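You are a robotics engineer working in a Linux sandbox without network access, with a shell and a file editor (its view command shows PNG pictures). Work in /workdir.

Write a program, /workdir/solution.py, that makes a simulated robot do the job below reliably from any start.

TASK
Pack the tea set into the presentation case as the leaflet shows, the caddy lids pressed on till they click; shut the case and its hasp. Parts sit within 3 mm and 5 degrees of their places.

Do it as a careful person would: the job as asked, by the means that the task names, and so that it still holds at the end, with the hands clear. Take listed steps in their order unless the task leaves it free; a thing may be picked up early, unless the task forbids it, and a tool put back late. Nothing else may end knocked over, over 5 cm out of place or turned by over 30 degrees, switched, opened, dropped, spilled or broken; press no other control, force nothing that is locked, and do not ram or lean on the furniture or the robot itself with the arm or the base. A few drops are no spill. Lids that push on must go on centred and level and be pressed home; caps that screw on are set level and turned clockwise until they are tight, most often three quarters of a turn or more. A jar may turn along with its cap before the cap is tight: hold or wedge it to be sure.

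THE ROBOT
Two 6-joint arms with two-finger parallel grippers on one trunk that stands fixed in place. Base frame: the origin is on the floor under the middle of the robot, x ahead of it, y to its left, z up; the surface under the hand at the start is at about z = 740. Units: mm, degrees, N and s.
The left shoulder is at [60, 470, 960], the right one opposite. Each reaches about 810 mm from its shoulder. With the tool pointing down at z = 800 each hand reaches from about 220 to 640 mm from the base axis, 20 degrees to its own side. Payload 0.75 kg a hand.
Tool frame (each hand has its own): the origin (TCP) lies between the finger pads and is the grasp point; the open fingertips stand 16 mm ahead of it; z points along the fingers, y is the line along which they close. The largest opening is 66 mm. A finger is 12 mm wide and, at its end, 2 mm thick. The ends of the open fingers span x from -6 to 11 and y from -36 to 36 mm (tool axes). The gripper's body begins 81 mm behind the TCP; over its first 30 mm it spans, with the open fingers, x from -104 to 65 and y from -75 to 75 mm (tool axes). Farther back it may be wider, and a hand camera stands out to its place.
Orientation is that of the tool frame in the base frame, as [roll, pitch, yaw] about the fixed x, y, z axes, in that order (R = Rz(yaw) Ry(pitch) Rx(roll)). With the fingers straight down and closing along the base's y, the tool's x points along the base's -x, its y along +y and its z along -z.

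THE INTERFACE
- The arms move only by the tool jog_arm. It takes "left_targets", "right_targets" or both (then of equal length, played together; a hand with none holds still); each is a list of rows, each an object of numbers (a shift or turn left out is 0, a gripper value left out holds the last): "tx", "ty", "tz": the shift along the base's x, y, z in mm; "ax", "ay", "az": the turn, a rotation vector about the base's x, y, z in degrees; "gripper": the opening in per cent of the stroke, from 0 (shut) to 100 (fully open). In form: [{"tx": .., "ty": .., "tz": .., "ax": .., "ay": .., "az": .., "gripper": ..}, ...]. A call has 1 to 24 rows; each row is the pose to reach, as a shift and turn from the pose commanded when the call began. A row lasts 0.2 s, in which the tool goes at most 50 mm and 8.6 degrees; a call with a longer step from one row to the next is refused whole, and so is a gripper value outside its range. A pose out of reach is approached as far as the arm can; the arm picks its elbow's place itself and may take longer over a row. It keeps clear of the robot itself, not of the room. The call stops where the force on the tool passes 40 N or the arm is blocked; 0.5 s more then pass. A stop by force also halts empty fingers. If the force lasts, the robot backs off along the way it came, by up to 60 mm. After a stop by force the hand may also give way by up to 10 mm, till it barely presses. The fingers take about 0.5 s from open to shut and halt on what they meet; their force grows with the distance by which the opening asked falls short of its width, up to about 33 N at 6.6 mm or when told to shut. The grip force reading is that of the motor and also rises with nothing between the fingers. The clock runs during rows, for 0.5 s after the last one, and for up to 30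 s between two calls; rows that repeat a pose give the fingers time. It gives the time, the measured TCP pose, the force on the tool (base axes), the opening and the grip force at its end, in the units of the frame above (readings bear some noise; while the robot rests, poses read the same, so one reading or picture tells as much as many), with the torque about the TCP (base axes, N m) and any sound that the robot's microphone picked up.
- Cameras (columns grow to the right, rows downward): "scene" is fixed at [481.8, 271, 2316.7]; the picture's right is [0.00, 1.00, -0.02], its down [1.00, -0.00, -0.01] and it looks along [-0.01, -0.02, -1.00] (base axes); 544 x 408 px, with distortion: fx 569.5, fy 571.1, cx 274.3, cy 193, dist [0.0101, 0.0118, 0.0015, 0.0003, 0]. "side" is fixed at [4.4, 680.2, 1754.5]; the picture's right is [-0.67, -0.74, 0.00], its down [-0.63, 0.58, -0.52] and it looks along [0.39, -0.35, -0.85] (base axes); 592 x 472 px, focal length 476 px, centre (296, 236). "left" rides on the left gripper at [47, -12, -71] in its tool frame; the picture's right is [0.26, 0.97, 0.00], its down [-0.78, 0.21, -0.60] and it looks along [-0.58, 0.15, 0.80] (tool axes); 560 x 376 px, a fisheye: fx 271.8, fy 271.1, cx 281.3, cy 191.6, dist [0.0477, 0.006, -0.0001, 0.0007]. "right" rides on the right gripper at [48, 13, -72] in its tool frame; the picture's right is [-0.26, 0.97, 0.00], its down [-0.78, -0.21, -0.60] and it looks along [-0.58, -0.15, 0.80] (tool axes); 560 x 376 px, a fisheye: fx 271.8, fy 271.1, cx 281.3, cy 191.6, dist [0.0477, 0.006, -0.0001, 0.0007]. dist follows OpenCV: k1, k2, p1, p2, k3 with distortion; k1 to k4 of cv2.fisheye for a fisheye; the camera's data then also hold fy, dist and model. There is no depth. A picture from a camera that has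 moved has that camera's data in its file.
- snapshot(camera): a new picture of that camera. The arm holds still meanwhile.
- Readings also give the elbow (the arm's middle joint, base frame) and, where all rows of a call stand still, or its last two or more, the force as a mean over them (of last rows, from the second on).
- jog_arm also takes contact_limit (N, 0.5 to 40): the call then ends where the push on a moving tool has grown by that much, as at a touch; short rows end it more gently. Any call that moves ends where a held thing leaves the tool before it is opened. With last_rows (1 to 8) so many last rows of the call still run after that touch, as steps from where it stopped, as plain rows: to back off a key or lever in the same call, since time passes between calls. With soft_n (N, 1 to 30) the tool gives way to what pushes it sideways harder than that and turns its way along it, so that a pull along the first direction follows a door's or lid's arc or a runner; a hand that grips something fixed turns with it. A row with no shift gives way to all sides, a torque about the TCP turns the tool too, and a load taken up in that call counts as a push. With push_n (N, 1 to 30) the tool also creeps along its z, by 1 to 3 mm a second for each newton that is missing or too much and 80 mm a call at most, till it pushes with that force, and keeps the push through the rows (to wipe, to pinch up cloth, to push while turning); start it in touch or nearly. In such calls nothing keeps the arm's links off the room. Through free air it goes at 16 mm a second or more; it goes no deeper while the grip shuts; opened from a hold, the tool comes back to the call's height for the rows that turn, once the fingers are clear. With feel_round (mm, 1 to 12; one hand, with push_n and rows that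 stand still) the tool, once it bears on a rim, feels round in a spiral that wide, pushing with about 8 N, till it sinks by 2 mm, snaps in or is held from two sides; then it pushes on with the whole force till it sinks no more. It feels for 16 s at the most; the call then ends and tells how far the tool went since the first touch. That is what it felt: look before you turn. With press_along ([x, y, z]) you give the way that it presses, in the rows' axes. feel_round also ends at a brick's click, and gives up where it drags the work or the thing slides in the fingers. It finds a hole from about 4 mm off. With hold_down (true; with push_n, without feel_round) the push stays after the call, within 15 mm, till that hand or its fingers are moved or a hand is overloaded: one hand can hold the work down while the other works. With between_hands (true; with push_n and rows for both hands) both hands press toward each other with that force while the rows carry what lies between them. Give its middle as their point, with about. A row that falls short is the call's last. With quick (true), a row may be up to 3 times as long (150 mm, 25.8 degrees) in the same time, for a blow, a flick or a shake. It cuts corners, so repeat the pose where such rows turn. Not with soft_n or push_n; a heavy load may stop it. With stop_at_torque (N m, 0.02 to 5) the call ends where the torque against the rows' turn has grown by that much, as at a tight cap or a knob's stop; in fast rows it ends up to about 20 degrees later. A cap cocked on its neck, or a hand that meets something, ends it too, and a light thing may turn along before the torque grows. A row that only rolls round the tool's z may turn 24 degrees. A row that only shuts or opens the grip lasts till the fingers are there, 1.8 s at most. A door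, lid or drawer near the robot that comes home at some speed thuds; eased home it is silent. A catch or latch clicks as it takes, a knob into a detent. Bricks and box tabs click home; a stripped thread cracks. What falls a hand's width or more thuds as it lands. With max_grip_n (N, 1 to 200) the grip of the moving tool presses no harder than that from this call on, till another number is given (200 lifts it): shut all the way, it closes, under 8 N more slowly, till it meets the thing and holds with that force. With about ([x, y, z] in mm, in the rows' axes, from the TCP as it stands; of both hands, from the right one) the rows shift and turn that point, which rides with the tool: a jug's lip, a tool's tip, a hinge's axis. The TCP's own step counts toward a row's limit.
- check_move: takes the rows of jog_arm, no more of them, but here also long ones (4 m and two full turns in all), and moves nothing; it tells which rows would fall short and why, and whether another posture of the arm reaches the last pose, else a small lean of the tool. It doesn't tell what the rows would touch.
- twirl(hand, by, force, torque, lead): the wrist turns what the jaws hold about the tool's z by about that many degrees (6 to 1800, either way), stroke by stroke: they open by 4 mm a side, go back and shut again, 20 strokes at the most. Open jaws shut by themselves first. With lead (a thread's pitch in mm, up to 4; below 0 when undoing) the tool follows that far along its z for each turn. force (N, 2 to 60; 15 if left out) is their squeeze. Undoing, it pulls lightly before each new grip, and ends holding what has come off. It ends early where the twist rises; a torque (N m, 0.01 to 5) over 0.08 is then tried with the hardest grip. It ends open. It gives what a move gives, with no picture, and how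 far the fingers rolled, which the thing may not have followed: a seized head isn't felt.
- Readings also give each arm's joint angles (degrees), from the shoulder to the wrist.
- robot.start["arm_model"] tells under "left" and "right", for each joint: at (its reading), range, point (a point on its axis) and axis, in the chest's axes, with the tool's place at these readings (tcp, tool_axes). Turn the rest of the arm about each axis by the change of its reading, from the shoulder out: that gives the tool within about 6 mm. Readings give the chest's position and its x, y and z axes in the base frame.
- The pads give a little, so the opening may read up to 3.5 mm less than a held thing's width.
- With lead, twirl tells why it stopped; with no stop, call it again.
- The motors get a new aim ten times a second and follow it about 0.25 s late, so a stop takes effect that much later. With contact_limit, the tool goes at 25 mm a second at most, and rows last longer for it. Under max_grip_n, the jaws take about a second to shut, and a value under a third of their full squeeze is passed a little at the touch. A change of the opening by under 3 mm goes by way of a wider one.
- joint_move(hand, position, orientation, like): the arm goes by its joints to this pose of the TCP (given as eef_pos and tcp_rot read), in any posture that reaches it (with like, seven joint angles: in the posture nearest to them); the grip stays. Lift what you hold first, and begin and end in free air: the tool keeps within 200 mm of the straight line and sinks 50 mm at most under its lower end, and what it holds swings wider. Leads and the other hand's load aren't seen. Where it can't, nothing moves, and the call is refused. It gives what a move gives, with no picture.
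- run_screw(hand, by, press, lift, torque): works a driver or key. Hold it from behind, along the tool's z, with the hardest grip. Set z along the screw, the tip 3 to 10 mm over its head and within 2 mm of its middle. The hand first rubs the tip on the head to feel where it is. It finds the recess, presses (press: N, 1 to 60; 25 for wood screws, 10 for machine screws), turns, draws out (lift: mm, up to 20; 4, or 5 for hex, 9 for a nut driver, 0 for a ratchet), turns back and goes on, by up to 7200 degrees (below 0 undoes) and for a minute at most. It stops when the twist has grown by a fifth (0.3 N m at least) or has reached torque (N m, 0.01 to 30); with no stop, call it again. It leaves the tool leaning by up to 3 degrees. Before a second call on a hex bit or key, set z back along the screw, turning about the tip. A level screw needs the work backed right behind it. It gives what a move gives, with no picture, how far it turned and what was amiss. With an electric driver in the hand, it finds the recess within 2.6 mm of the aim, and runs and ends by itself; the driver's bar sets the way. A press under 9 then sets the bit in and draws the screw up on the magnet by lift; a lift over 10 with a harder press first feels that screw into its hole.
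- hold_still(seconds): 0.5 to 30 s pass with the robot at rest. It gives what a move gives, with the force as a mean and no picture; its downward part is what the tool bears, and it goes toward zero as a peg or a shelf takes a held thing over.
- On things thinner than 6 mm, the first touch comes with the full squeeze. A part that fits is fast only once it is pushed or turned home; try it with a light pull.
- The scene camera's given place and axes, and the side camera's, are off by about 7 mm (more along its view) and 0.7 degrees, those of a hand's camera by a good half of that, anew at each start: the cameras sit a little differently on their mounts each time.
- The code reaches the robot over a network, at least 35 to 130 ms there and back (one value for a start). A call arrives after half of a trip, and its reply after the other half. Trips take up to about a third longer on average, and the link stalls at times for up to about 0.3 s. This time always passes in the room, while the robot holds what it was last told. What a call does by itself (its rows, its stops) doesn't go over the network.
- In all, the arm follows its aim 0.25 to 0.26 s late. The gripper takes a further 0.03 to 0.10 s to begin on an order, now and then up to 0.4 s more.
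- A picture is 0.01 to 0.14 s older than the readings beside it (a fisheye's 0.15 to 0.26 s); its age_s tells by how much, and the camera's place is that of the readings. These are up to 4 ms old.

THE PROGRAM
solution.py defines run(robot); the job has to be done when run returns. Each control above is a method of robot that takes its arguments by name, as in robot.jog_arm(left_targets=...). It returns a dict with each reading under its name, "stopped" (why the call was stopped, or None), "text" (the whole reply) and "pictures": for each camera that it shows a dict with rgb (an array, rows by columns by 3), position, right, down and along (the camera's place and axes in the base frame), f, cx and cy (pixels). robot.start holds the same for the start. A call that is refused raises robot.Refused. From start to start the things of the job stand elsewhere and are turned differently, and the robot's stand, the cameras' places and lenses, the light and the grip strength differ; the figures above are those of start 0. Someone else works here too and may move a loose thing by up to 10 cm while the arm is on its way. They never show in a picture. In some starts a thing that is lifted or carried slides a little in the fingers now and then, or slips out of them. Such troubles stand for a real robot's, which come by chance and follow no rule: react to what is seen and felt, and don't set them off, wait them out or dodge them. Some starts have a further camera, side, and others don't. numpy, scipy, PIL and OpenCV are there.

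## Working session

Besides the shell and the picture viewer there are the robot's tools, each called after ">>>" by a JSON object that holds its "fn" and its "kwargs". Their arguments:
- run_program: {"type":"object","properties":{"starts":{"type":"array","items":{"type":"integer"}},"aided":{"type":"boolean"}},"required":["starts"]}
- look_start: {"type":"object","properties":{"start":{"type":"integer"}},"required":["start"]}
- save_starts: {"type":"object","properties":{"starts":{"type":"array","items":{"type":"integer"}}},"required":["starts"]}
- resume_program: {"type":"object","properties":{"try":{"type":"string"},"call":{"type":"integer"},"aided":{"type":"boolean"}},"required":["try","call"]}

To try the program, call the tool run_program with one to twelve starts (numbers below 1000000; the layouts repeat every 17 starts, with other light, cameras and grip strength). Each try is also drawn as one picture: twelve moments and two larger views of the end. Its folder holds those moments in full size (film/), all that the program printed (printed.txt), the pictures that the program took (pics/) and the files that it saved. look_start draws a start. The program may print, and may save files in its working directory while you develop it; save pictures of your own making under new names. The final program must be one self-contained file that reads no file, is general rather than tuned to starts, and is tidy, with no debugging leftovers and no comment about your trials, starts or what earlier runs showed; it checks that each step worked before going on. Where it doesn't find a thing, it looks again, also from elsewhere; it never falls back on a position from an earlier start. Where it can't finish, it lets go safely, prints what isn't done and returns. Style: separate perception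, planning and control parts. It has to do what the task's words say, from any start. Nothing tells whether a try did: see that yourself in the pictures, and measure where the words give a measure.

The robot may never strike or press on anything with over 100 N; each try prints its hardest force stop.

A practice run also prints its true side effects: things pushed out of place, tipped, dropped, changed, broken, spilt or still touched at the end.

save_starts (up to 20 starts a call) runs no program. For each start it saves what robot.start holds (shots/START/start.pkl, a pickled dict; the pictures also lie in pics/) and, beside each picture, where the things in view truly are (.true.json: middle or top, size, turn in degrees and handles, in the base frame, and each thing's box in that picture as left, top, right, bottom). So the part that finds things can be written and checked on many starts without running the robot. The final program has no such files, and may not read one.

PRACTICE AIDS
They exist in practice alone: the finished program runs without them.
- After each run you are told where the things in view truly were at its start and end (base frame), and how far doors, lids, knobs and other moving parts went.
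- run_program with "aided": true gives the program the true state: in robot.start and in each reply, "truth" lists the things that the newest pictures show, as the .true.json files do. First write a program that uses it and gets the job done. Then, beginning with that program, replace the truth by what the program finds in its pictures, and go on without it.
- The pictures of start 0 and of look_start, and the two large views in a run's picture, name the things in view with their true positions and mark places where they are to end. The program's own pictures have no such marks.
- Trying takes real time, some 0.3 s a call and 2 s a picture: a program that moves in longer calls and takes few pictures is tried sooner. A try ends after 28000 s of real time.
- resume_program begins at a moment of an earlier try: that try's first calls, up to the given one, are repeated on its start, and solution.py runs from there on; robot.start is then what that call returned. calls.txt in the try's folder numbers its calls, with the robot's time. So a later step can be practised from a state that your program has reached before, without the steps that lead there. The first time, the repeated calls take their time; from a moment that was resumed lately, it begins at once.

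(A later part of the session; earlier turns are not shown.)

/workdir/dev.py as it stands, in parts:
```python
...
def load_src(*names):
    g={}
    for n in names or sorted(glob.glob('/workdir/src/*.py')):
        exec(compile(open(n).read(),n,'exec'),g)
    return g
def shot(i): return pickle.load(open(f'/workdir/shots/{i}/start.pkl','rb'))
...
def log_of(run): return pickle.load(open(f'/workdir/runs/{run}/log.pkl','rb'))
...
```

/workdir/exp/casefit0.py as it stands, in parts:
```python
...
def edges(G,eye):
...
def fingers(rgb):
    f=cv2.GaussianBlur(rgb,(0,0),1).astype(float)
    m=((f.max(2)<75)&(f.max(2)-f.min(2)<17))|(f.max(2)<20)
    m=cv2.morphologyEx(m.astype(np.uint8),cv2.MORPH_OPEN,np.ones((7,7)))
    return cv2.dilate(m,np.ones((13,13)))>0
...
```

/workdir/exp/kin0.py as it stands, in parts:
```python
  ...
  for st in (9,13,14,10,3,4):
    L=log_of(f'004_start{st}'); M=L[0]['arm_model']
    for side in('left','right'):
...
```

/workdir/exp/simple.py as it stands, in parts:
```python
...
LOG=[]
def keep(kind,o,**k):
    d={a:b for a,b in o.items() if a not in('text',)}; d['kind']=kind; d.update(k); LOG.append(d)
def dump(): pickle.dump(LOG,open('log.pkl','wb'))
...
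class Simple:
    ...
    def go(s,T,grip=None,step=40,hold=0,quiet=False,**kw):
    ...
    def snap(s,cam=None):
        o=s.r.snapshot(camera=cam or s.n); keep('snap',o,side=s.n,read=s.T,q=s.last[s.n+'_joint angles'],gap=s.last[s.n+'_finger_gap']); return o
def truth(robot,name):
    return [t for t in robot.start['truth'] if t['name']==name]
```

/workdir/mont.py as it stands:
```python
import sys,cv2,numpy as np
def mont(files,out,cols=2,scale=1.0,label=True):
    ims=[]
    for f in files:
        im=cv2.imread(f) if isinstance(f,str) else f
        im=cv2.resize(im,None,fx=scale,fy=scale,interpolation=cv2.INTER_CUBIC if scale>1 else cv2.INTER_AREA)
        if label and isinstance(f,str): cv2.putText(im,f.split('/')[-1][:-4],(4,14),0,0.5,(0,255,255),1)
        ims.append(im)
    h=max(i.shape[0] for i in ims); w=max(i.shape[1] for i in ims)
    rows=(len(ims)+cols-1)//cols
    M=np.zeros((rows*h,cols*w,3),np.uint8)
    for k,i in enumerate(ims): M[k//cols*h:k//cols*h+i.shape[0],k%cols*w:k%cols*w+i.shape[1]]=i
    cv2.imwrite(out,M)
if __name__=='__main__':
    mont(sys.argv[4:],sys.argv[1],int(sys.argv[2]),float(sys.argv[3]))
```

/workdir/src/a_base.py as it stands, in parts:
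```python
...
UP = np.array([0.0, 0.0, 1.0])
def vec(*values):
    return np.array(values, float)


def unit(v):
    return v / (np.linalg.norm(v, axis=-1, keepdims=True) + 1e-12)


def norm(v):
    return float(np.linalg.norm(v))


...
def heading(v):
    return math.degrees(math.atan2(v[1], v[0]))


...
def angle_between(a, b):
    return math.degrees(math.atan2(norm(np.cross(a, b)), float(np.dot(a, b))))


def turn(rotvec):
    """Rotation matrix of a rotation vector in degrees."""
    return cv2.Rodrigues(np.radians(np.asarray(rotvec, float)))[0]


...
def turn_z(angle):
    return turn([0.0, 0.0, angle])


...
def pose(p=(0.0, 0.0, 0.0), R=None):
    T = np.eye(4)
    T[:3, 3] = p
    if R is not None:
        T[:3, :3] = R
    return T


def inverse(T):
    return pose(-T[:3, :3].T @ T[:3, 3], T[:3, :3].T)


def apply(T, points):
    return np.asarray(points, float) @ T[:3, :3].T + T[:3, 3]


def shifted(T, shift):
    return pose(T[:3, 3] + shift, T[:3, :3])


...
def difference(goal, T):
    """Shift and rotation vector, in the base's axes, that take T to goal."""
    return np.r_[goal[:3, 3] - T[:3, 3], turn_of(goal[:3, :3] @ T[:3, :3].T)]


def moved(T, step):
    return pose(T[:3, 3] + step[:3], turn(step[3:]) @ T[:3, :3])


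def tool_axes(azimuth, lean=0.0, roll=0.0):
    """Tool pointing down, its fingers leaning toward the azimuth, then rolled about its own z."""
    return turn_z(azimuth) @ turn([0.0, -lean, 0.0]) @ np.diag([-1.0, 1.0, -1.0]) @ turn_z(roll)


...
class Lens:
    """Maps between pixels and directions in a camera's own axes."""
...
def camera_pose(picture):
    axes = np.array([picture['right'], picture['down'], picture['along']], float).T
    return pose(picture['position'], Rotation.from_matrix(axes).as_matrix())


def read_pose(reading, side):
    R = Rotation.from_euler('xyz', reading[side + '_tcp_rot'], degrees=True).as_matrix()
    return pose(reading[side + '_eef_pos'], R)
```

View /workdir/v/a.png

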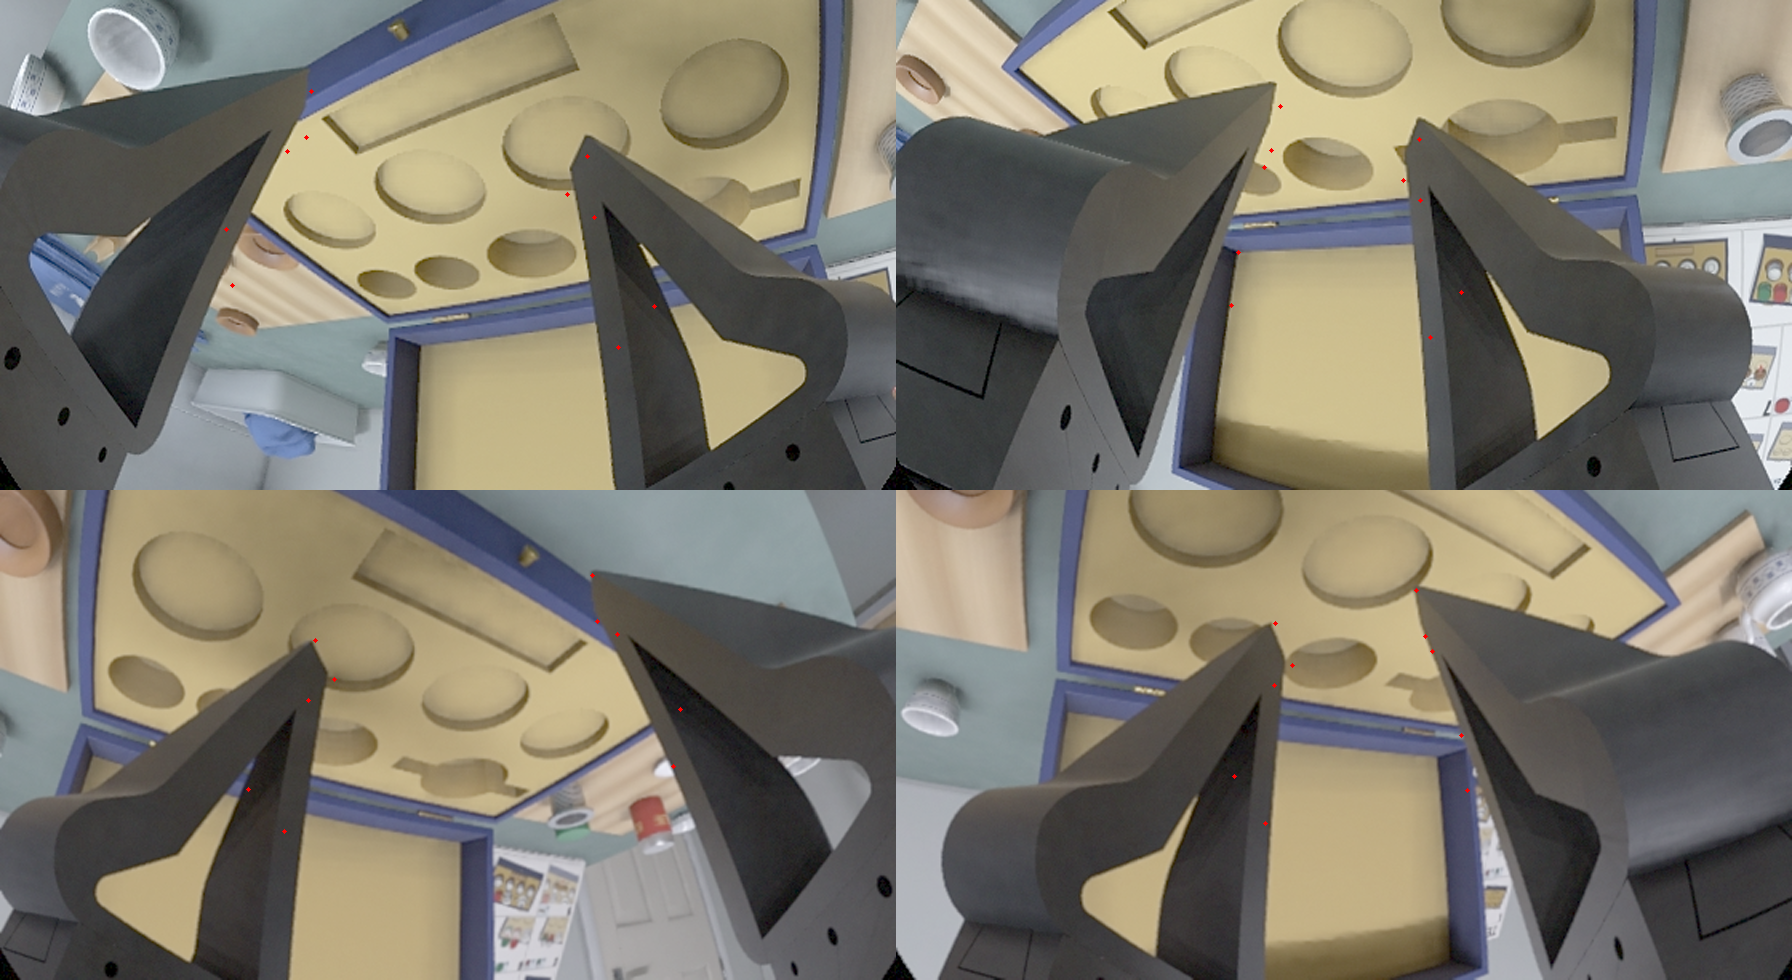

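```bash
cd /workdir; cat > src/c_edges.py <<'EOF'
# ======================================================================
# Perception: fitting the edges of a known shape to a picture
# ======================================================================

BRIGHTER = vec(0.4, 0.4, 0.2)
YELLOWER = vec(0.5, 0.5, -1.0)
BLUER = vec(-0.3, -0.7, 1.0)
REDDER = vec(1.0, -0.6, -0.4)
ANY_CHANGE = vec(0.0, 0.0, 0.0)


class Edges:
    """Samples on a shape's edges: place, direction, outward side, and how the colour changes outward."""

    def __init__(self, point, tangent, outward, change):
        self.point = np.atleast_2d(point)
        self.tangent, self.outward, self.change = (
            np.broadcast_to(a, self.point.shape) for a in (tangent, outward, change))

    def __len__(self):
        return len(self.point)

    def __getitem__(self, keep):
        return Edges(self.point[keep], self.tangent[keep], self.outward[keep], self.change[keep])

    def placed(self, T):
        R = T[:3, :3].T
        return Edges(apply(T, self.point), self.tangent @ R, self.outward @ R, self.change)

    @staticmethod
    def join(pieces):
        return Edges(*(np.concatenate([getattr(e, name) for e in pieces])
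                       for name in ('point', 'tangent', 'outward', 'change')))

    @staticmethod
    def line(a, b, outward, change, count):
        a, b = np.asarray(a, float), np.asarray(b, float)
        t = (np.arange(count)[:, None] + 0.5) / count
        return Edges(a + t * (b - a), unit(b - a), np.asarray(outward, float), change)

    @staticmethod
    def circle(centre, radius, change, count=36):
        a = (np.arange(count) + 0.5) * 2 * np.pi / count
        radial = np.c_[np.cos(a), np.sin(a), 0 * a]
        return Edges(centre + radius * radial, np.c_[-np.sin(a), np.cos(a), 0 * a], radial, change)


def sample(image, pixels, border=0, method=cv2.INTER_LINEAR):
    shape = pixels.shape[:-1]
    flat = np.ascontiguousarray(pixels, np.float32).reshape(-1, 2)
    rows = -(-len(flat) // 1024) or 1
    padded = np.zeros((rows * 1024, 2), np.float32)
    padded[:len(flat)] = flat
    out = cv2.remap(image, padded.reshape(rows, 1024, 2), None, method, borderValue=(border,) * 4)
    return out.reshape((rows * 1024,) + image.shape[2:])[:len(flat)].reshape(shape + image.shape[2:])


class View:
    """A picture with its lens, the camera's pose and the pixels that show the robot's own fingers."""

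    def __init__(self, picture, T=None, gains=(1.0, 1.0, 1.0)):
        self.lens = Lens(picture)
        self.raw = np.asarray(picture['rgb'])[..., :3]
        self.hidden = np.zeros(self.raw.shape[:2], np.uint8)
        if self.lens.fisheye:
            black = (cv2.blur(self.raw.max(2), (3, 3)) < 4).astype(np.uint8)
            rows, columns = np.indices(black.shape)
            black[np.hypot(columns - self.lens.c[0], rows - self.lens.c[1]) < 0.5 * self.lens.width] = 0
            self.hidden = cv2.dilate(black, np.ones((13, 13), np.uint8))
        self.place(camera_pose(picture) if T is None else T)
        self.balance(gains)

    def place(self, T):
        self.T, self.to_camera, self.eye = T, inverse(T), T[:3, 3]

    def balance(self, gains):
        self.image = cv2.GaussianBlur(self.raw.astype(np.float32), (0, 0), 0.6) * np.float32(gains)

    def project(self, points):
        return self.lens.project(apply(self.to_camera, points))

    def rays(self, pixels):
        return self.lens.rays(pixels) @ self.T[:3, :3].T

    def on_level(self, pixels, height):
        d = self.rays(pixels)
        return self.eye + d * ((height - self.eye[2]) / np.minimum(d[..., 2], -1e-3))[..., None]

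    def shows(self, points):
        return sample(self.hidden, self.project(points), 1, cv2.INTER_NEAREST) == 0

    def scale_at(self, point):
        """Pixels per millimetre."""
        return self.lens.f[0] / max(norm(point - self.eye), 1.0)

    def trace(self, edges):
        """Pixels of the edge samples and their outward normals in the picture."""
        p = edges.point
        uv, along, out = self.project(np.stack([p, p + 0.1 * edges.tangent, p + 0.1 * edges.outward]))
        t = unit(along - uv)
        n = np.c_[-t[:, 1], t[:, 0]]
        return uv, n * np.where(np.sum((out - uv) * n, 1) < 0, -1.0, 1.0)[:, None]

    def match(self, edges, reach, hidden=None, least=2.5):
        """Finds the best step in colour within reach (pixels) of each sample, across the edge."""
        hidden = self.hidden if hidden is None else hidden
        uv, n = self.trace(edges)
        t = np.c_[n[:, 1], -n[:, 0]]
        step = 0.5 if reach < 6 else 1.0
        s = np.arange(-math.ceil(reach / step) - 2, math.ceil(reach / step) + 3) * step
        line = uv[:, None] + n[:, None] * s[:, None]
        profile = sample(self.image, line + t[:, None] * vec(-1.3, 0, 1.3)[:, None, None, None]).mean(0)
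        slope = (profile[:, 2:] - profile[:, :-2]) / (2 * step)
        signed = np.einsum('nkc,nc->nk', slope, edges.change)
        chroma = slope - slope.mean(2, keepdims=True)
        unsigned = np.sqrt(slope.mean(2) ** 2 + 2.0 * np.sum(chroma ** 2, 2))
        d = np.where(edges.change.any(1)[:, None], signed, unsigned)
        s = s[1:-1]
        blind = sample(hidden, line[:, 1:-1], 1, cv2.INTER_NEAREST) > 0
        peak = (d[:, 1:-1] >= d[:, 2:]) & (d[:, 1:-1] > d[:, :-2]) & (d[:, 1:-1] > least) & ~blind[:, 1:-1]
        merit = np.where(peak, np.sqrt(np.abs(d[:, 1:-1])) * np.exp(-0.7 * (s[1:-1] / reach) ** 2), 0.0)
        i, k = np.arange(len(uv)), merit.argmax(1) + 1
        bend = np.minimum(d[i, k - 1] - 2 * d[i, k] + d[i, k + 1], -1e-6)
        offset = s[k] + step * np.clip(0.5 * (d[i, k - 1] - d[i, k + 1]) / bend, -0.5, 0.5)
        visible = ~blind[:, len(s) // 2]
        return Matches(edges, uv + n * offset[:, None], n, visible, visible & (merit.max(1) > 0), d[i, k])


class Matches:
    def __init__(self, edges, pixel, normal, visible, found, strength):
        self.edges, self.pixel, self.normal = edges, pixel, normal
        self.visible, self.found, self.strength = visible, found, strength

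    def misses(self, view, points=None):
        points = self.edges.point if points is None else points
        return np.sum((view.project(points) - self.pixel) * self.normal, -1)


class Fit:
    """A shape's pose, the information that the edges hold on it, and how many of them agree."""

    def __init__(self, T, information, agreeing, visible, total):
        self.T, self.information = T, information
        self.agreeing, self.visible = agreeing, visible
        self.support = agreeing / max(visible, 1.0)
        self.shown = visible / max(total, 1.0)


def spread(*sigmas):
    """Information matrix of independent errors."""
    return np.diag(1.0 / np.square(np.array(sigmas, float)))


def refine(views, outline, T, prior, reaches, centre=None, hidden=None, tolerance=0.8):
    """Moves the pose T till the edges that outline(eye) gives, in the shape's frame, lie on the pictures' edges.

    prior is the information on the pose's shift and turn (base axes) from centre, which is T if left out.
    """
    centre = T if centre is None else centre
    hidden = hidden or [None] * len(views)
    information, agreeing, visible, total = np.zeros((6, 6)), 0.0, 0, 0
    for reach in reaches:
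        matches = [view.match(outline(apply(inverse(T), view.eye)).placed(T), reach, mask)
                   for view, mask in zip(views, hidden)]
        matched_at = inverse(T)
        width = max(0.45, 0.22 * reach)
        for _ in range(3):
            information, pull, agreeing, visible, total = np.zeros((6, 6)), np.zeros(6), 0.0, 0, 0
            for view, m in zip(views, matches):
                points = apply(T @ matched_at, m.edges.point)
                miss = m.misses(view, points + np.vstack([np.zeros(3), 0.05 * np.eye(3)])[:, None])
                slide = (miss[1:] - miss[0]).T / 0.05
                J = np.c_[slide, np.radians(np.cross(points - T[:3, 3], slide))]
                weight = m.found / (1 + (miss[0] / (1.5 * width)) ** 2) ** 2 / (2.0 * width) ** 2
                information += J.T @ (J * weight[:, None])
                pull -= J.T @ (weight * miss[0])
                agreeing += np.sum(m.found * np.exp(-0.5 * (miss[0] / tolerance) ** 2))
                visible += m.visible.sum()
                total += len(m.visible)
            T = moved(T, np.linalg.solve(information + prior, pull + prior @ difference(centre, T)))
    return Fit(T, information, agreeing, visible, total)

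EOF
cat > exp/fing0.py <<'EOF'
from dev import *
g=load_src(); globals().update(g)
from scipy.optimize import least_squares
from mont import mont
NOM={'left':vec(48.2,-12.9,-71.1),'right':vec(48.3,13.5,-71.6)}
F0=dict(ax=-6,ay=0,az=16,bx=6,by=1,bz=16,cx=-8,cy=0,dx=17,dy=17,ex=6,ey=2)
def fedges(F,gap,eye):
    out=[]
    for s in(1,-1):
        m=vec(1,s,1); o=vec(0,s*gap/2,0)
        A=vec(F['ax'],F['ay'],F['az']);B=vec(F['bx'],F['by'],F['bz']);C=vec(F['cx'],F['cy'],-35);D=vec(F['dx'],F['dy'],-14);E=vec(F['ex'],F['ey'],F['bz'])
        out+=[Edges.line((A+(C-A)*.04)*m+o,C*m+o,vec(-1,-s,0),BRIGHTER,24),Edges.line((A+(B-A)*.15)*m+o,(A+(B-A)*.85)*m+o,vec(0,-s,1),BRIGHTER,8),Edges.line((E+(D-E)*.06)*m+o,D*m+o,vec(1,s,0),BRIGHTER,20)]
    return Edges.join(out)
def tool_view(p,read,side):
    X=inverse(read)@camera_pose(p); X[:3,3]=NOM[side]
    return View(p,X)
def coarse(view,E):
    gray=view.image@BRIGHTER.astype(np.float32)
    uv,n=view.trace(E)
    r=np.arange(-12,12.1,1.5); S=np.stack(np.meshgrid(r,r,r),-1).reshape(-1,3)
    q=view.project(E.point[None]-S[:,None])
    a=sample(gray,q+n*5); b=sample(gray,q-n*5)
    sc=np.clip(np.log((a+10)/(b+10)),-.5,.7).mean(1)-np.clip(b-60,0,40).mean(1)/60
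    return S[sc.argmax()]
if __name__=='__main__':
    cams=[]
    for st in (9,13,14,10,3,4):
        L=log_of(f'004_start{st}')
        for side in NOM:
            sn=[l for l in L if l['kind']=='snap' and side in l['pictures'] and l['gap']>20]
            V=[(tool_view(l['pictures'][side],l['read'],side),l['gap']) for l in sn]
            V=[V[i] for i in (1,2,3,5)]
            cams.append(dict(st=st,side=side,V=V,x=np.r_[coarse(V[1][0],fedges(F0,66,None)),0,0,0]))
    F=dict(F0); keys=list(F)
    for reach in (14,10,6,4,3,2,2):
        for c in cams:
            c['M']=[v.match(fedges(F,gap,None).placed(pose(-c['x'][:3],turn(c['x'][3:]))),reach) for v,gap in c['V']]
        def res(x):
            Fx=dict(zip(keys,x)); r=[]
            for i,c in enumerate(cams):
                y=x[len(keys)+6*i:][:6]
                for (v,gap),m in zip(c['V'],c['M']):
                    r.append(m.misses(v,apply(pose(-y[:3],turn(y[3:])),fedges(Fx,gap,None).point))[m.found])
            return np.concatenate(r)
        def full(x):
            r=res(x); y=x[len(keys):].reshape(-1,6); w=max(.4,reach*.25)
            return np.r_[r/np.sqrt(w*w+np.abs(r)*w),(y/[4,4,4,.1,.1,.1]).ravel(),(x[0]+x[3])*.2,(x[1]+x[7])*10,(x[2]-16)*10,(x[:len(keys)]-list(F0.values()))*.1]
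        x=np.r_[list(F.values()),np.ravel([c['x'] for c in cams])]
        x=least_squares(full,x,max_nfev=4).x; F=dict(zip(keys,x))
        for i,c in enumerate(cams): c['x']=x[len(keys)+6*i:][:6]
        print(reach,{k:round(float(v),2) for k,v in F.items()},np.median(abs(res(x))))
    ims=[]
    for c in cams:
        print(c['st'],c['side'],c['x'])
        for v,gap in c['V'][1:3]:
            im=cv2.resize(v.raw[...,::-1],None,fx=2,fy=2)
            for u in v.project(apply(pose(-c['x'][:3],turn(c['x'][3:])),fedges(F,gap,None).point)): cv2.circle(im,tuple(np.round(u*2+.5).astype(int)),1,(0,0,255),-1)
            ims.append(im[150:600,150:950])
    mont(ims[:4],'v/a.png',2,1)
EOF
time ./py exp/fing0.py
```

```text
14 {'ax': -0.05, 'ay': -1.34, 'az': 15.94, 'bx': 0.98, 'by': -1.02, 'bz': 22.58, 'cx': -13.19, 'cy': 1.92, 'dx': 17.81, 'dy': 13.5, 'ex': 9.32, 'ey': -2.12} 0.5991846945254227
10 {'ax': 3.43, 'ay': -2.07, 'az': 16.01, 'bx': 1.67, 'by': 0.75, 'bz': 20.42, 'cx': -14.02, 'cy': 2.68, 'dx': 13.59, 'dy': 9.76, 'ex': 6.19, 'ey': -3.92} 0.43265396868326
6 {'ax': 3.29, 'ay': -1.74, 'az': 15.98, 'bx': 3.77, 'by': 12.38, 'bz': 16.62, 'cx': -13.88, 'cy': 2.62, 'dx': 12.88, 'dy': 9.89, 'ex': 6.28, 'ey': -2.72} 0.3907916343699614
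4 {'ax': 3.29, 'ay': -1.7, 'az': 15.98, 'bx': 5.87, 'by': 5.69, 'bz': 6.14, 'cx': -14.23, 'cy': 2.88, 'dx': 11.78, 'dy': 9.83, 'ex': 7.71, 'ey': 0.78} 0.32280014415936814
3 {'ax': 3.14, 'ay': -1.66, 'az': 15.97, 'bx': 8.28, 'by': -2.9, 'bz': 3.17, 'cx': -14.57, 'cy': 3.08, 'dx': 11.27, 'dy': 8.8, 'ex': 7.57, 'ey': 1.9} 0.22420143965354078
2 {'ax': 3.75, 'ay': -1.64, 'az': 15.96, 'bx': 3.52, 'by': -2.55, 'bz': 14.33, 'cx': -14.18, 'cy': 3.25, 'dx': 11.38, 'dy': 8.66, 'ex': 5.5, 'ey': -3.18} 0.1876252373597871
2 {'ax': 4.06, 'ay': -1.7, 'az': 15.97, 'bx': 3.43, 'by': -1.71, 'bz': 13.75, 'cx': -13.76, 'cy': 3.14, 'dx': 11.1, 'dy': 8.14, 'ex': 5.22, 'ey': -3.76} 0.21451049034060676
9 left [  0.4    4.   -17.56   0.12  -0.05  -0.12]
9 right [ -2.66  -0.9  -14.82  -0.15  -0.03   0.19]
13 left [ -5.49  -1.4  -12.     0.06  -0.04  -0.14]
13 right [-1.07 -3.58 -8.24  0.02  0.05 -0.02]
14 left [  3.45  -1.   -15.34   0.29   0.    -0.34]
14 right [  0.28  -3.11 -20.03   0.09  -0.    -0.23]
10 left [ -3.71   1.91 -16.32  -0.1    0.1   -0.01]
10 right [  3.92  -6.02 -13.13  -0.2   -0.07   0.27]
3 left [ -1.15   1.93 -18.28   0.1    0.01  -0.05]
3 right [  1.    -1.45 -14.97   0.14  -0.01  -0.31]
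4 left [ -4.79   0.03 -12.7   -0.02   0.03   0.06]
4 right [  1.04  -1.77 -19.1    0.12   0.04  -0.17]
real	1m16.732s
user	0m58.294s
sys	0m12.510s
```

View /workdir/v/a.png

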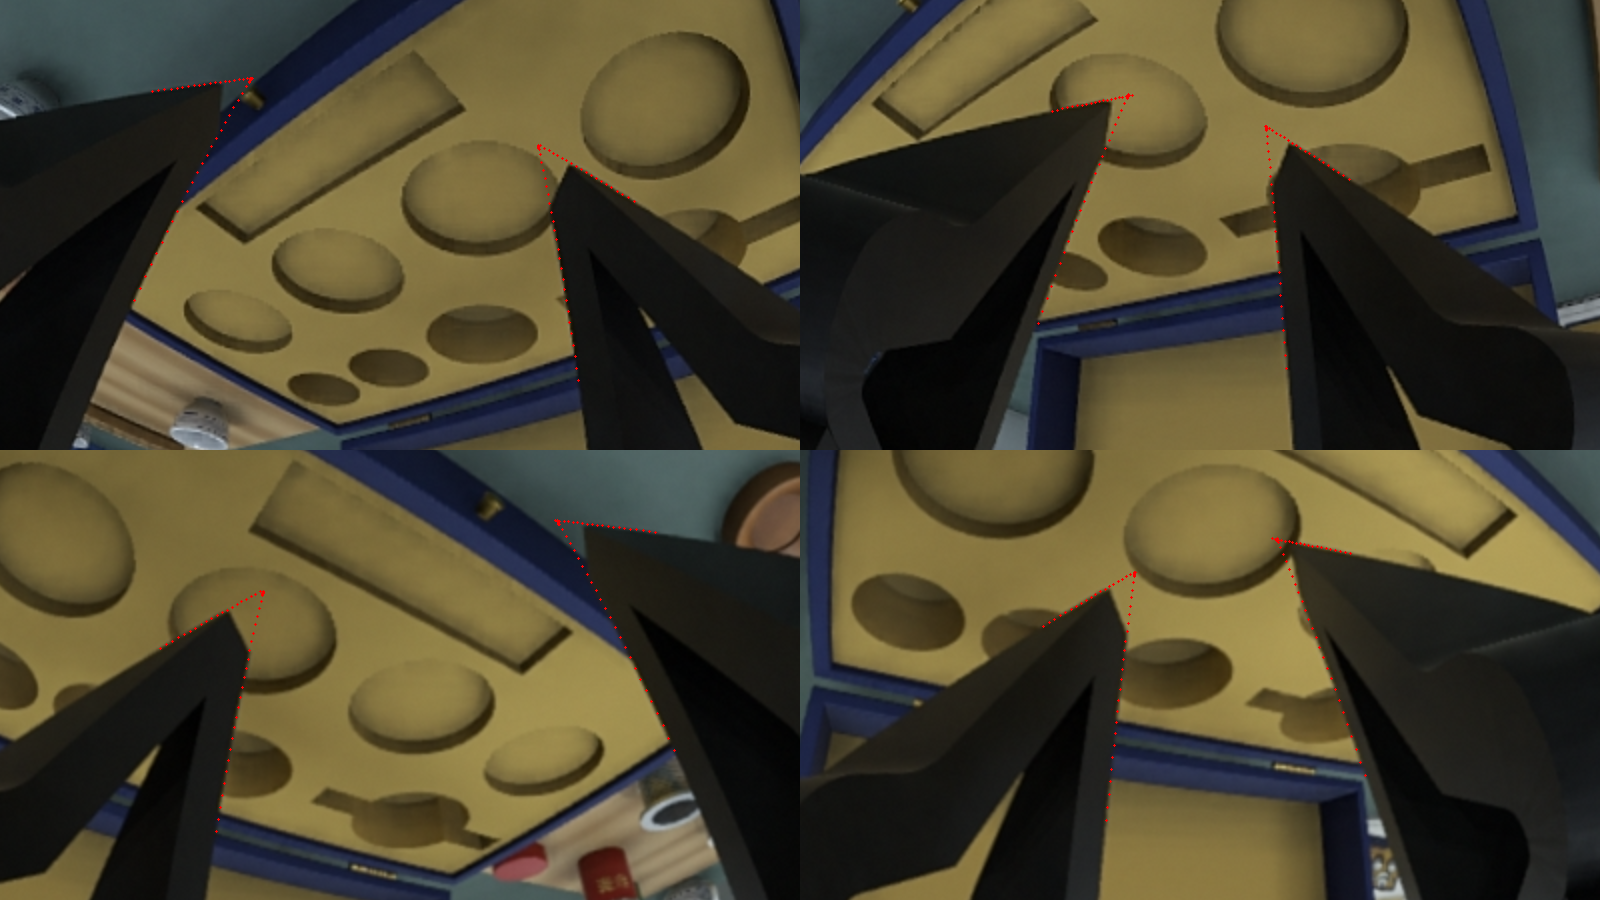

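```bash
cd /workdir; cat > exp/fing1.py <<'EOF'
from fing0 import *
L=log_of('004_start9'); sn=[l for l in L if l['kind']=='snap' and 'left' in l['pictures'] and l['gap']>20]
V=[(tool_view(l['pictures']['left'],l['read'],'left'),l['gap']) for l in sn[2:4]]
he=V[0][0].T[:3,:3]@vec(2.9,2.25,-2.61); print(he)
def tri(obs):
    A=np.zeros((3,3));b=np.zeros(3)
    for k,s,u,v in obs:
        view,gap=V[k]; d=view.rays((vec(u-800*k,v)+150-.5)/2)*[1,s,1]; o=(view.eye+he)*[1,s,1]-[0,gap/2,0]
        M=np.eye(3)-np.outer(d,d); A+=M; b+=M@o
    return np.linalg.solve(A,b)
print(tri([(0,-1,222,85),(0,1,571,167),(1,-1,1112,102),(1,1,1290,145)]))
print(tri([(0,-1,218,122),(0,1,551,208),(1,-1,1108,135),(1,1,1268,187)]))
def plane(k,s,p,q):
    view,gap=V[k]; d=view.rays((np.array([p,q])-[800*k,0]+149.5)/2)*[1,s,1]; o=(view.eye+he)*[1,s,1]-[0,gap/2,0]
    n=unit(np.cross(d[0],d[1])); return n,n@o
for P in ([plane(0,-1,(222,85),(0,115)),plane(0,1,(571,167),(720,247)),plane(1,-1,(1112,102),(880,156)),plane(1,1,(1290,145),(1500,255))],[plane(0,-1,(218,122),(135,300)),plane(0,1,(551,208),(578,380)),plane(1,-1,(1108,135),(1037,325)),plane(1,1,(1268,187),(1290,400))]):
    N=np.array([p[0] for p in P]); c=np.array([p[1] for p in P])
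    for z in (16,-14,-35): print(z,np.linalg.lstsq(N[:,:2],c-N[:,2]*z,rcond=None)[:2])
EOF
./py exp/fing1.py
```

```text
[ 0.5   2.87 -3.44]
[ 5.81  1.65 19.44]
[-2.49  0.89 18.3 ]
16 (array([6.54, 3.73]), array([0.02]))
-14 (array([16.79,  8.02]), array([0.43]))
-35 (array([23.97, 11.02]), array([1.34]))
16 (array([-7.98,  2.82]), array([6.08]))
-14 (array([-16.61,   4.72]), array([1.22]))
-35 (array([-22.64,   6.05]), array([0.03]))
```

```bash
cd /workdir; ./py - <<'EOF'
import re
s=open('exp/fing0.py').read()
s=s.replace("F0=dict(ax=-6,ay=0,az=16,bx=6,by=1,bz=16,cx=-8,cy=0,dx=17,dy=17,ex=6,ey=2)","F0=dict(ax=-5,ay=1,az=17,bx=6,by=1.5,bz=17.5,cx=-21,cy=3,dx=17,dy=8,ex=6,ey=2.5)")
s=s.replace("Edges.line((A+(C-A)*.04)*m+o,C*m+o","Edges.line((A+(C-A)*.08)*m+o,(A+(C-A)*.9)*m+o")
s=s.replace("D*m+o,vec(1,s,0)","(E+(D-E)*1.3)*m+o,vec(1,s,0)")
s=s.replace("for reach in (14,10,6,4,3,2,2):","for reach in (10,7,5,4,3,2,2):")
s=s.replace("(x[0]+x[3])*.2,(x[1]+x[7])*10,(x[2]-16)*10,(x[:len(keys)]-list(F0.values()))*.1]","(x[2]-x[5])*10,y[:,:3].mean(0)*10,(x[:len(keys)]-list(F0.values()))*.5]")
s=s.replace("x=least_squares(full,x,max_nfev=4).x;","x=least_squares(full,x,max_nfev=3).x;")
open('exp/fing0.py','w').write(s)
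EOF
time ./py exp/fing0.py
```

```text
10 {'ax': -2.19, 'ay': 0.66, 'az': 15.94, 'bx': 5.64, 'by': 0.22, 'bz': 15.96, 'cx': -19.47, 'cy': 5.35, 'dx': 15.11, 'dy': 14.39, 'ex': 8.4, 'ey': 2.66} 0.33160403399908833
7 {'ax': -1.33, 'ay': 0.1, 'az': 16.37, 'bx': 6.14, 'by': 0.18, 'bz': 16.37, 'cx': -19.58, 'cy': 5.21, 'dx': 14.89, 'dy': 14.74, 'ex': 8.43, 'ey': 2.38} 0.2337126518306064
5 {'ax': -1.27, 'ay': 0.07, 'az': 16.1, 'bx': 6.22, 'by': 0.14, 'bz': 16.11, 'cx': -19.21, 'cy': 5.02, 'dx': 14.84, 'dy': 14.83, 'ex': 8.55, 'ey': 2.29} 0.20397981903009096
4 {'ax': -1.25, 'ay': 0.06, 'az': 16.04, 'bx': 6.14, 'by': 0.12, 'bz': 16.05, 'cx': -19.21, 'cy': 5.02, 'dx': 14.82, 'dy': 14.89, 'ex': 8.57, 'ey': 2.29} 0.18754611327700915
3 {'ax': -1.22, 'ay': 0.05, 'az': 15.97, 'bx': 6.15, 'by': 0.1, 'bz': 15.98, 'cx': -19.24, 'cy': 5.03, 'dx': 14.79, 'dy': 14.97, 'ex': 8.58, 'ey': 2.32} 0.17660509073851788
2 {'ax': -1.19, 'ay': 0.04, 'az': 15.91, 'bx': 6.15, 'by': 0.08, 'bz': 15.92, 'cx': -19.27, 'cy': 5.04, 'dx': 14.76, 'dy': 15.05, 'ex': 8.59, 'ey': 2.36} 0.16793369254332458
2 {'ax': -1.19, 'ay': 0.04, 'az': 15.9, 'bx': 6.04, 'by': 0.08, 'bz': 15.92, 'cx': -19.26, 'cy': 5.04, 'dx': 14.76, 'dy': 15.06, 'ex': 8.59, 'ey': 2.36} 0.16756723630599038
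9 left [ 1.06  3.92 -2.28  0.17 -0.14 -0.18]
9 right [-1.97 -0.75  0.29 -0.24 -0.16  0.22]
13 left [-4.85 -1.54  3.27  0.14 -0.01 -0.18]
13 right [-0.34 -3.51  7.19 -0.02  0.2  -0.01]
14 left [ 4.22 -1.17 -0.27  0.35 -0.07 -0.42]
14 right [ 1.01 -3.03 -4.92  0.04 -0.03 -0.24]
10 left [-2.95  1.86 -1.17  0.01  0.13 -0.08]
10 right [ 4.65 -5.94  1.94 -0.35 -0.19  0.34]
3 left [-0.45  1.79 -2.95  0.05  0.08 -0.06]
3 right [ 1.72 -1.32  0.28  0.19  0.07 -0.39]
4 left [-4.08 -0.12  2.49  0.    0.02  0.07]
4 right [ 1.79 -1.71 -3.87  0.19  0.09 -0.18]
real	0m52.744s
user	0m45.278s
sys	0m5.755s
```

View /workdir/v/a.png

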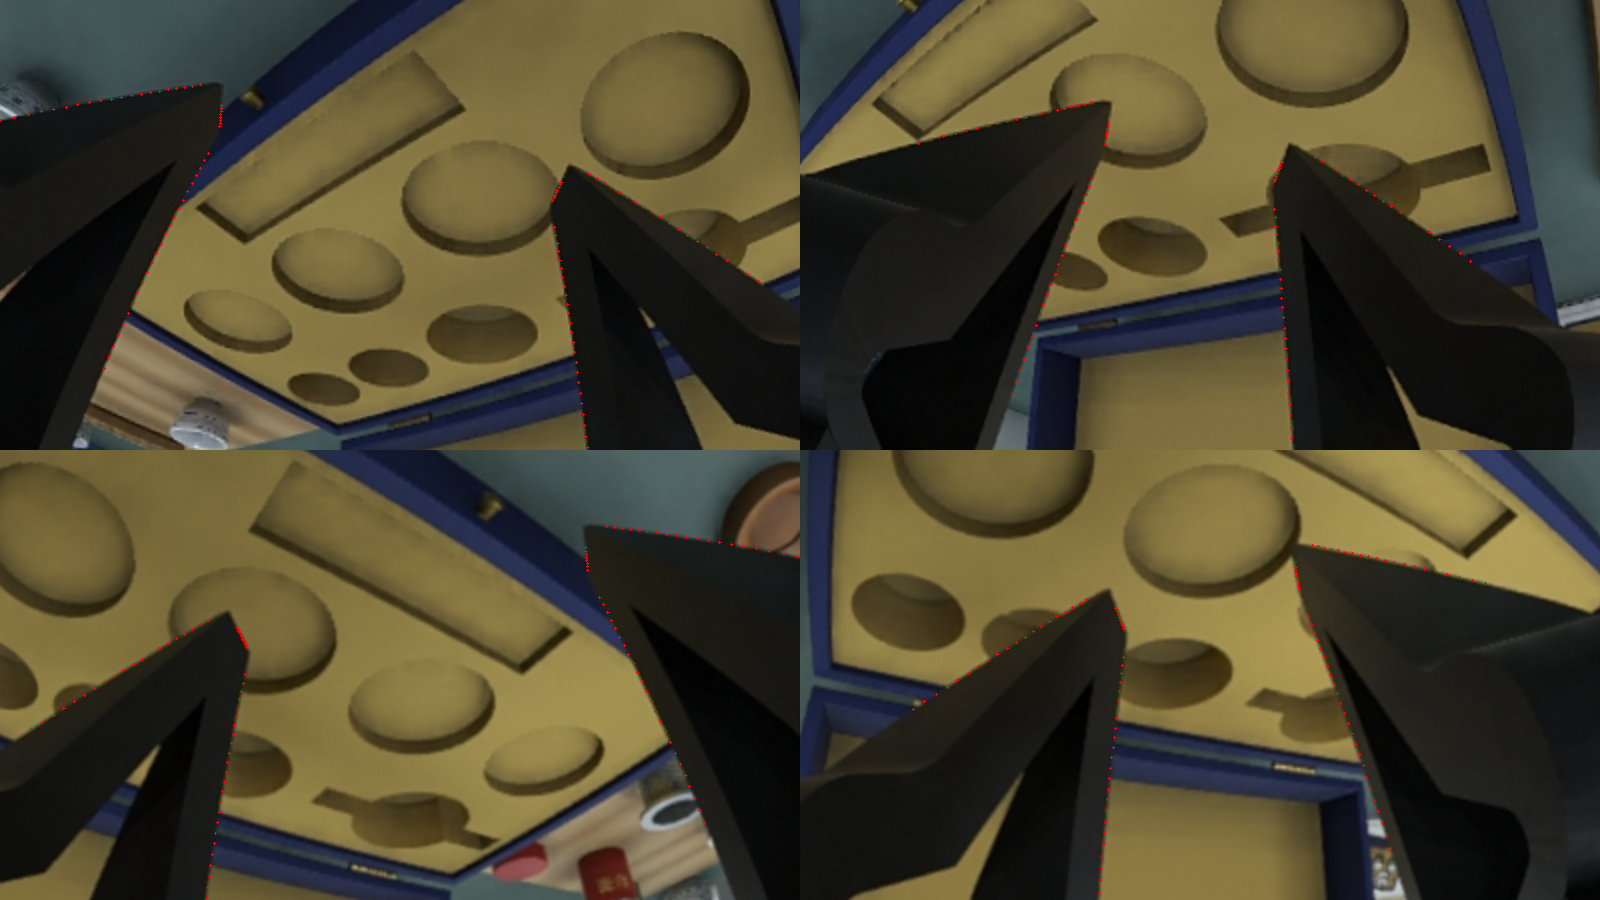

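```bash
cd /workdir; cat > src/b_arm.py <<'EOF'
# ======================================================================
# The arm's geometry
# ======================================================================

SIDES = ('left', 'right')
REAL_JOINTS = [0, 1, 3, 4, 5, 6]


def spin(axis, angles):
    """Rotation matrices about the y (1) or z (2) axis for an array of angles."""
    c, s = np.cos(np.radians(angles)), np.sin(np.radians(angles))
    R = np.zeros(np.shape(angles) + (3, 3))
    i, j = (axis + 1) % 3, (axis + 2) % 3
    R[..., axis, axis] = 1.0
    R[..., i, i], R[..., i, j], R[..., j, i], R[..., j, j] = c, -s, s, c
    return R


class Linkage:
    """Kinematics of one arm. Its angles are waist, shoulder, elbow, forearm roll, wrist pitch and tool roll."""

    def __init__(self, start, side):
        model = start['arm_model'][side]
        point, at = np.array(model['point'], float), np.array(model['at'], float)
        self.side = side
        self.shoulder = point[1] + np.round(np.array(start['chest position'], float) / 5) * 5
        upper = point[3] - point[1]
        self.upper = norm(upper)
        self.bend = angle_between(upper, UP) * np.sign(upper[0]) - at[1]
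        self.fore = norm(point[5] - point[3])
        self.hand = norm(np.array(model['tcp']) - point[5])
        mirror = np.sign(model['axis'][0][2])
        self.signs = vec(mirror, 1, 1, mirror, 1, mirror)
        self.limits = np.sort(np.array(model['range'], float)[REAL_JOINTS] * self.signs[:, None], 1)

    def angles(self, reading):
        return np.array(reading[self.side + '_joint angles'], float)[REAL_JOINTS] * self.signs

    def frames(self, a):
        """Elbow, wrist, the forearm's axes and the tool's pose."""
        waist = spin(2, a[..., 0])
        elbow = self.shoulder + (waist @ spin(1, a[..., 1] + self.bend))[..., 2] * self.upper
        fore = waist @ spin(1, a[..., 1] + a[..., 2]) @ spin(2, a[..., 3])
        wrist = elbow + fore[..., 2] * self.fore
        T = np.zeros(a.shape[:-1] + (4, 4))
        T[..., :3, :3] = fore @ spin(1, a[..., 4]) @ spin(2, a[..., 5])
        T[..., :3, 3] = wrist + T[..., :3, 2] * self.hand
        T[..., 3, 3] = 1.0
        return elbow, wrist, fore, T

    def tool(self, a):
        return self.frames(a)[3]

    def solve(self, T):
        """Angles for the poses, and how many millimetres of reach or degrees of travel each leaves to spare."""
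        d = T[..., :3, 3] - T[..., :3, 2] * self.hand - self.shoulder
        out, span = np.hypot(d[..., 0], d[..., 1]), np.linalg.norm(d, axis=-1)
        u, f = self.upper, self.fore
        lift = np.degrees(np.arccos(np.clip((u * u + span ** 2 - f * f) / (2 * u * span), -1, 1)))
        fold = np.degrees(np.arccos(np.clip((span ** 2 - u * u - f * f) / (2 * u * f), -1, 1)))
        waist = np.degrees(np.arctan2(d[..., 1], d[..., 0]))
        shoulder = np.degrees(np.arctan2(out, d[..., 2])) - lift - self.bend
        elbow = fold + self.bend
        W = np.swapaxes(spin(2, waist) @ spin(1, shoulder + elbow), -1, -2) @ T[..., :3, :3]
        a = np.stack([waist, shoulder, elbow,
                      np.degrees(np.arctan2(W[..., 1, 2], W[..., 0, 2])),
                      np.degrees(np.arccos(np.clip(W[..., 2, 2], -1, 1))),
                      np.degrees(np.arctan2(W[..., 2, 1], -W[..., 2, 0]))], -1)
        travel = np.minimum(a - self.limits[:, 0], self.limits[:, 1] - a)
        spare = np.minimum.reduce([u + f - span, 1.5 * travel.min(-1), a[..., 4] - 6.0,
                                   110.0 - np.abs(a[..., 3])])
        return a, spare

    def azimuth(self, point):
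        return heading(point - self.shoulder)

    def distance(self, point):
        return norm((point - self.shoulder)[:2])

EOF
cat > exp/e2.py <<'EOF'
import builtins
_f=open('log.txt','w')
def print(*a): builtins.print(*a,file=_f,flush=True)
def run(robot):
    keep('start',robot.start)
    c=truth(robot,'presentation case')[0]; C=np.array(c['centre']); F=pose([C[0],C[1],740],turn_z(c['yaw']))
    lid=apply(F,[[x,y,z] for x in np.linspace(-163,163,12) for y,z in [(103,45),(130,145),(158,245),(150,35),(178,135),(205,235)]])
    L=Simple(robot,'left'); R=Simple(robot,'right')
    L.go(pose([300,600,1060],tool_axes(0))); R.go(pose([300,-600,1060],tool_axes(0)))
    L.snap('scene')
    for A,sg in((L,1),(R,-1)):
        K=Linkage(robot.start,A.n)
        def ok(T):
            a,sp=K.solve(T); e,w,_,_=K.frames(a)
            pts=np.r_[np.linspace(e,w,8),np.linspace(w,T[:3,3],6),apply(T,[[-90,0,-100],[50,60,-90],[50,-60,-90]])]
            return sp>5 and np.linalg.norm(pts[:,None]-lid,axis=2).min()>65 and T[0,3]>270 and pts[:,2].min()>815
        def visit(T):
            path=[moved(A.cmd,difference(T,A.cmd)*s) for s in np.linspace(0.2,1,6)]
            if not all(ok(P) for P in path): return False
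            A.go(T,hold=3); A.snap(); return True
        for p,lean in (([350,sg*480,950],0),([480,sg*480,950],0),([400,sg*350,1000],0),([330,sg*200,1030],-10),([450,sg*330,1000],10),([400,sg*400,930],0)):
            p=vec(*p); p[1]+=0.5*C[1]; visit(pose(p,tool_axes(K.azimuth(p),lean)))
        things=[t for t in robot.start['truth'] if 'case' not in t['name'] and (('cup' in t['name'] or 'saucer' in t['name'])==(sg<0))]
        things.sort(key=lambda t:K.azimuth(vec(*t['centre'])))
        for t in things:
            p=vec(*t['centre']); n=0
            for lean,roll,back in ((0,0,75),(40,0,110),(15,-40*sg,85),(25,0,85)):
                Rr=tool_axes(K.azimuth(p),lean,roll); T=pose(p-Rr[:,2]*back,Rr)
                if n<2 and visit(T): n+=1; LOG[-1]['target']=t
        A.go(shifted(A.cmd,[0,0,max(0,960-A.cmd[2,3])]))
        A.go(pose([300,sg*600,1060],tool_axes(0)))
    dump()
EOF
cat src/a_base.py src/b_arm.py exp/simple.py exp/e2.py > solution.py
./py -c "
from dev import *; g=load_src(); globals().update(g)
for i in range(4):
  s=shot(i)
  for side in SIDES:
    K=Linkage(s,side); a=K.angles(s); T=read_pose(s,side); print(K.shoulder,K.upper,K.bend,K.fore,K.hand,difference(K.tool(a),T),K.solve(T)[0]-a)
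" | cut -c1-200
```

```text
[ 60. 470. 960.] 305.8036625025933 11.225186674059369 300.02841532094925 199.72165631197834 [-0.22 -0.16  0.49 -0.01 -0.06 -0.09] [ 0.05  0.06  0.02 -0.03 -0.02 -0.04]
[  60. -470.  960.] 305.83763666363893 11.219396220375074 300.06112710579487 199.73009287536016 [ 0.22 -0.12 -0.18 -0.03  0.06 -0.  ] [ 0.04 -0.07  0.09 -0.03 -0.08  0.03]
[ 60. 470. 960.] 305.85959196991024 11.213256024160426 300.04189707439195 199.82564900432575 [-0.14  0.15  0.    0.06  0.05  0.  ] [ 0.   -0.01  0.02 -0.01 -0.08  0.01]
[  60. -470.  960.] 305.80238717184665 11.221994914969654 300.06634266441813 199.72796499238657 [ 0.01  0.14  0.56 -0.   -0.04 -0.  ] [-0.02 -0.    0.11  0.03 -0.09 -0.03]
[ 60. 470. 960.] 305.8363451259513 11.223372952179677 300.0129330545602 199.82652476585787 [ 0.36  0.16 -0.02 -0.   -0.03  0.  ] [-0.04 -0.02  0.02 -0.02  0.02 -0.03]
[  60. -470.  960.] 305.90207583473506 11.22711936748869 299.90698558052964 199.72548660599128 [-0.22 -0.45 -0.16 -0.03  0.06 -0.01] [ 0.03  0.06 -0.11 -0.02 -0.01  0.01]
[ 60. 470. 960.] 305.84670997086107 11.216422512192793 299.9844829320343 199.73254617112354 [-0.04  0.33  0.17 -0.    0.03 -0.1 ] [-0.03  0.06 -0.07  0.03 -0.01 -0.12]
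[  60. -470.  960.] 305.8232169080693 11.230886020975785 299.97601570792284 199.72228218203398 [-0.21  0.12  0.6   0.09  0.02  0.1 ] [ 0.    0.03  0.07 -0.07 -0.05  0.09]
```

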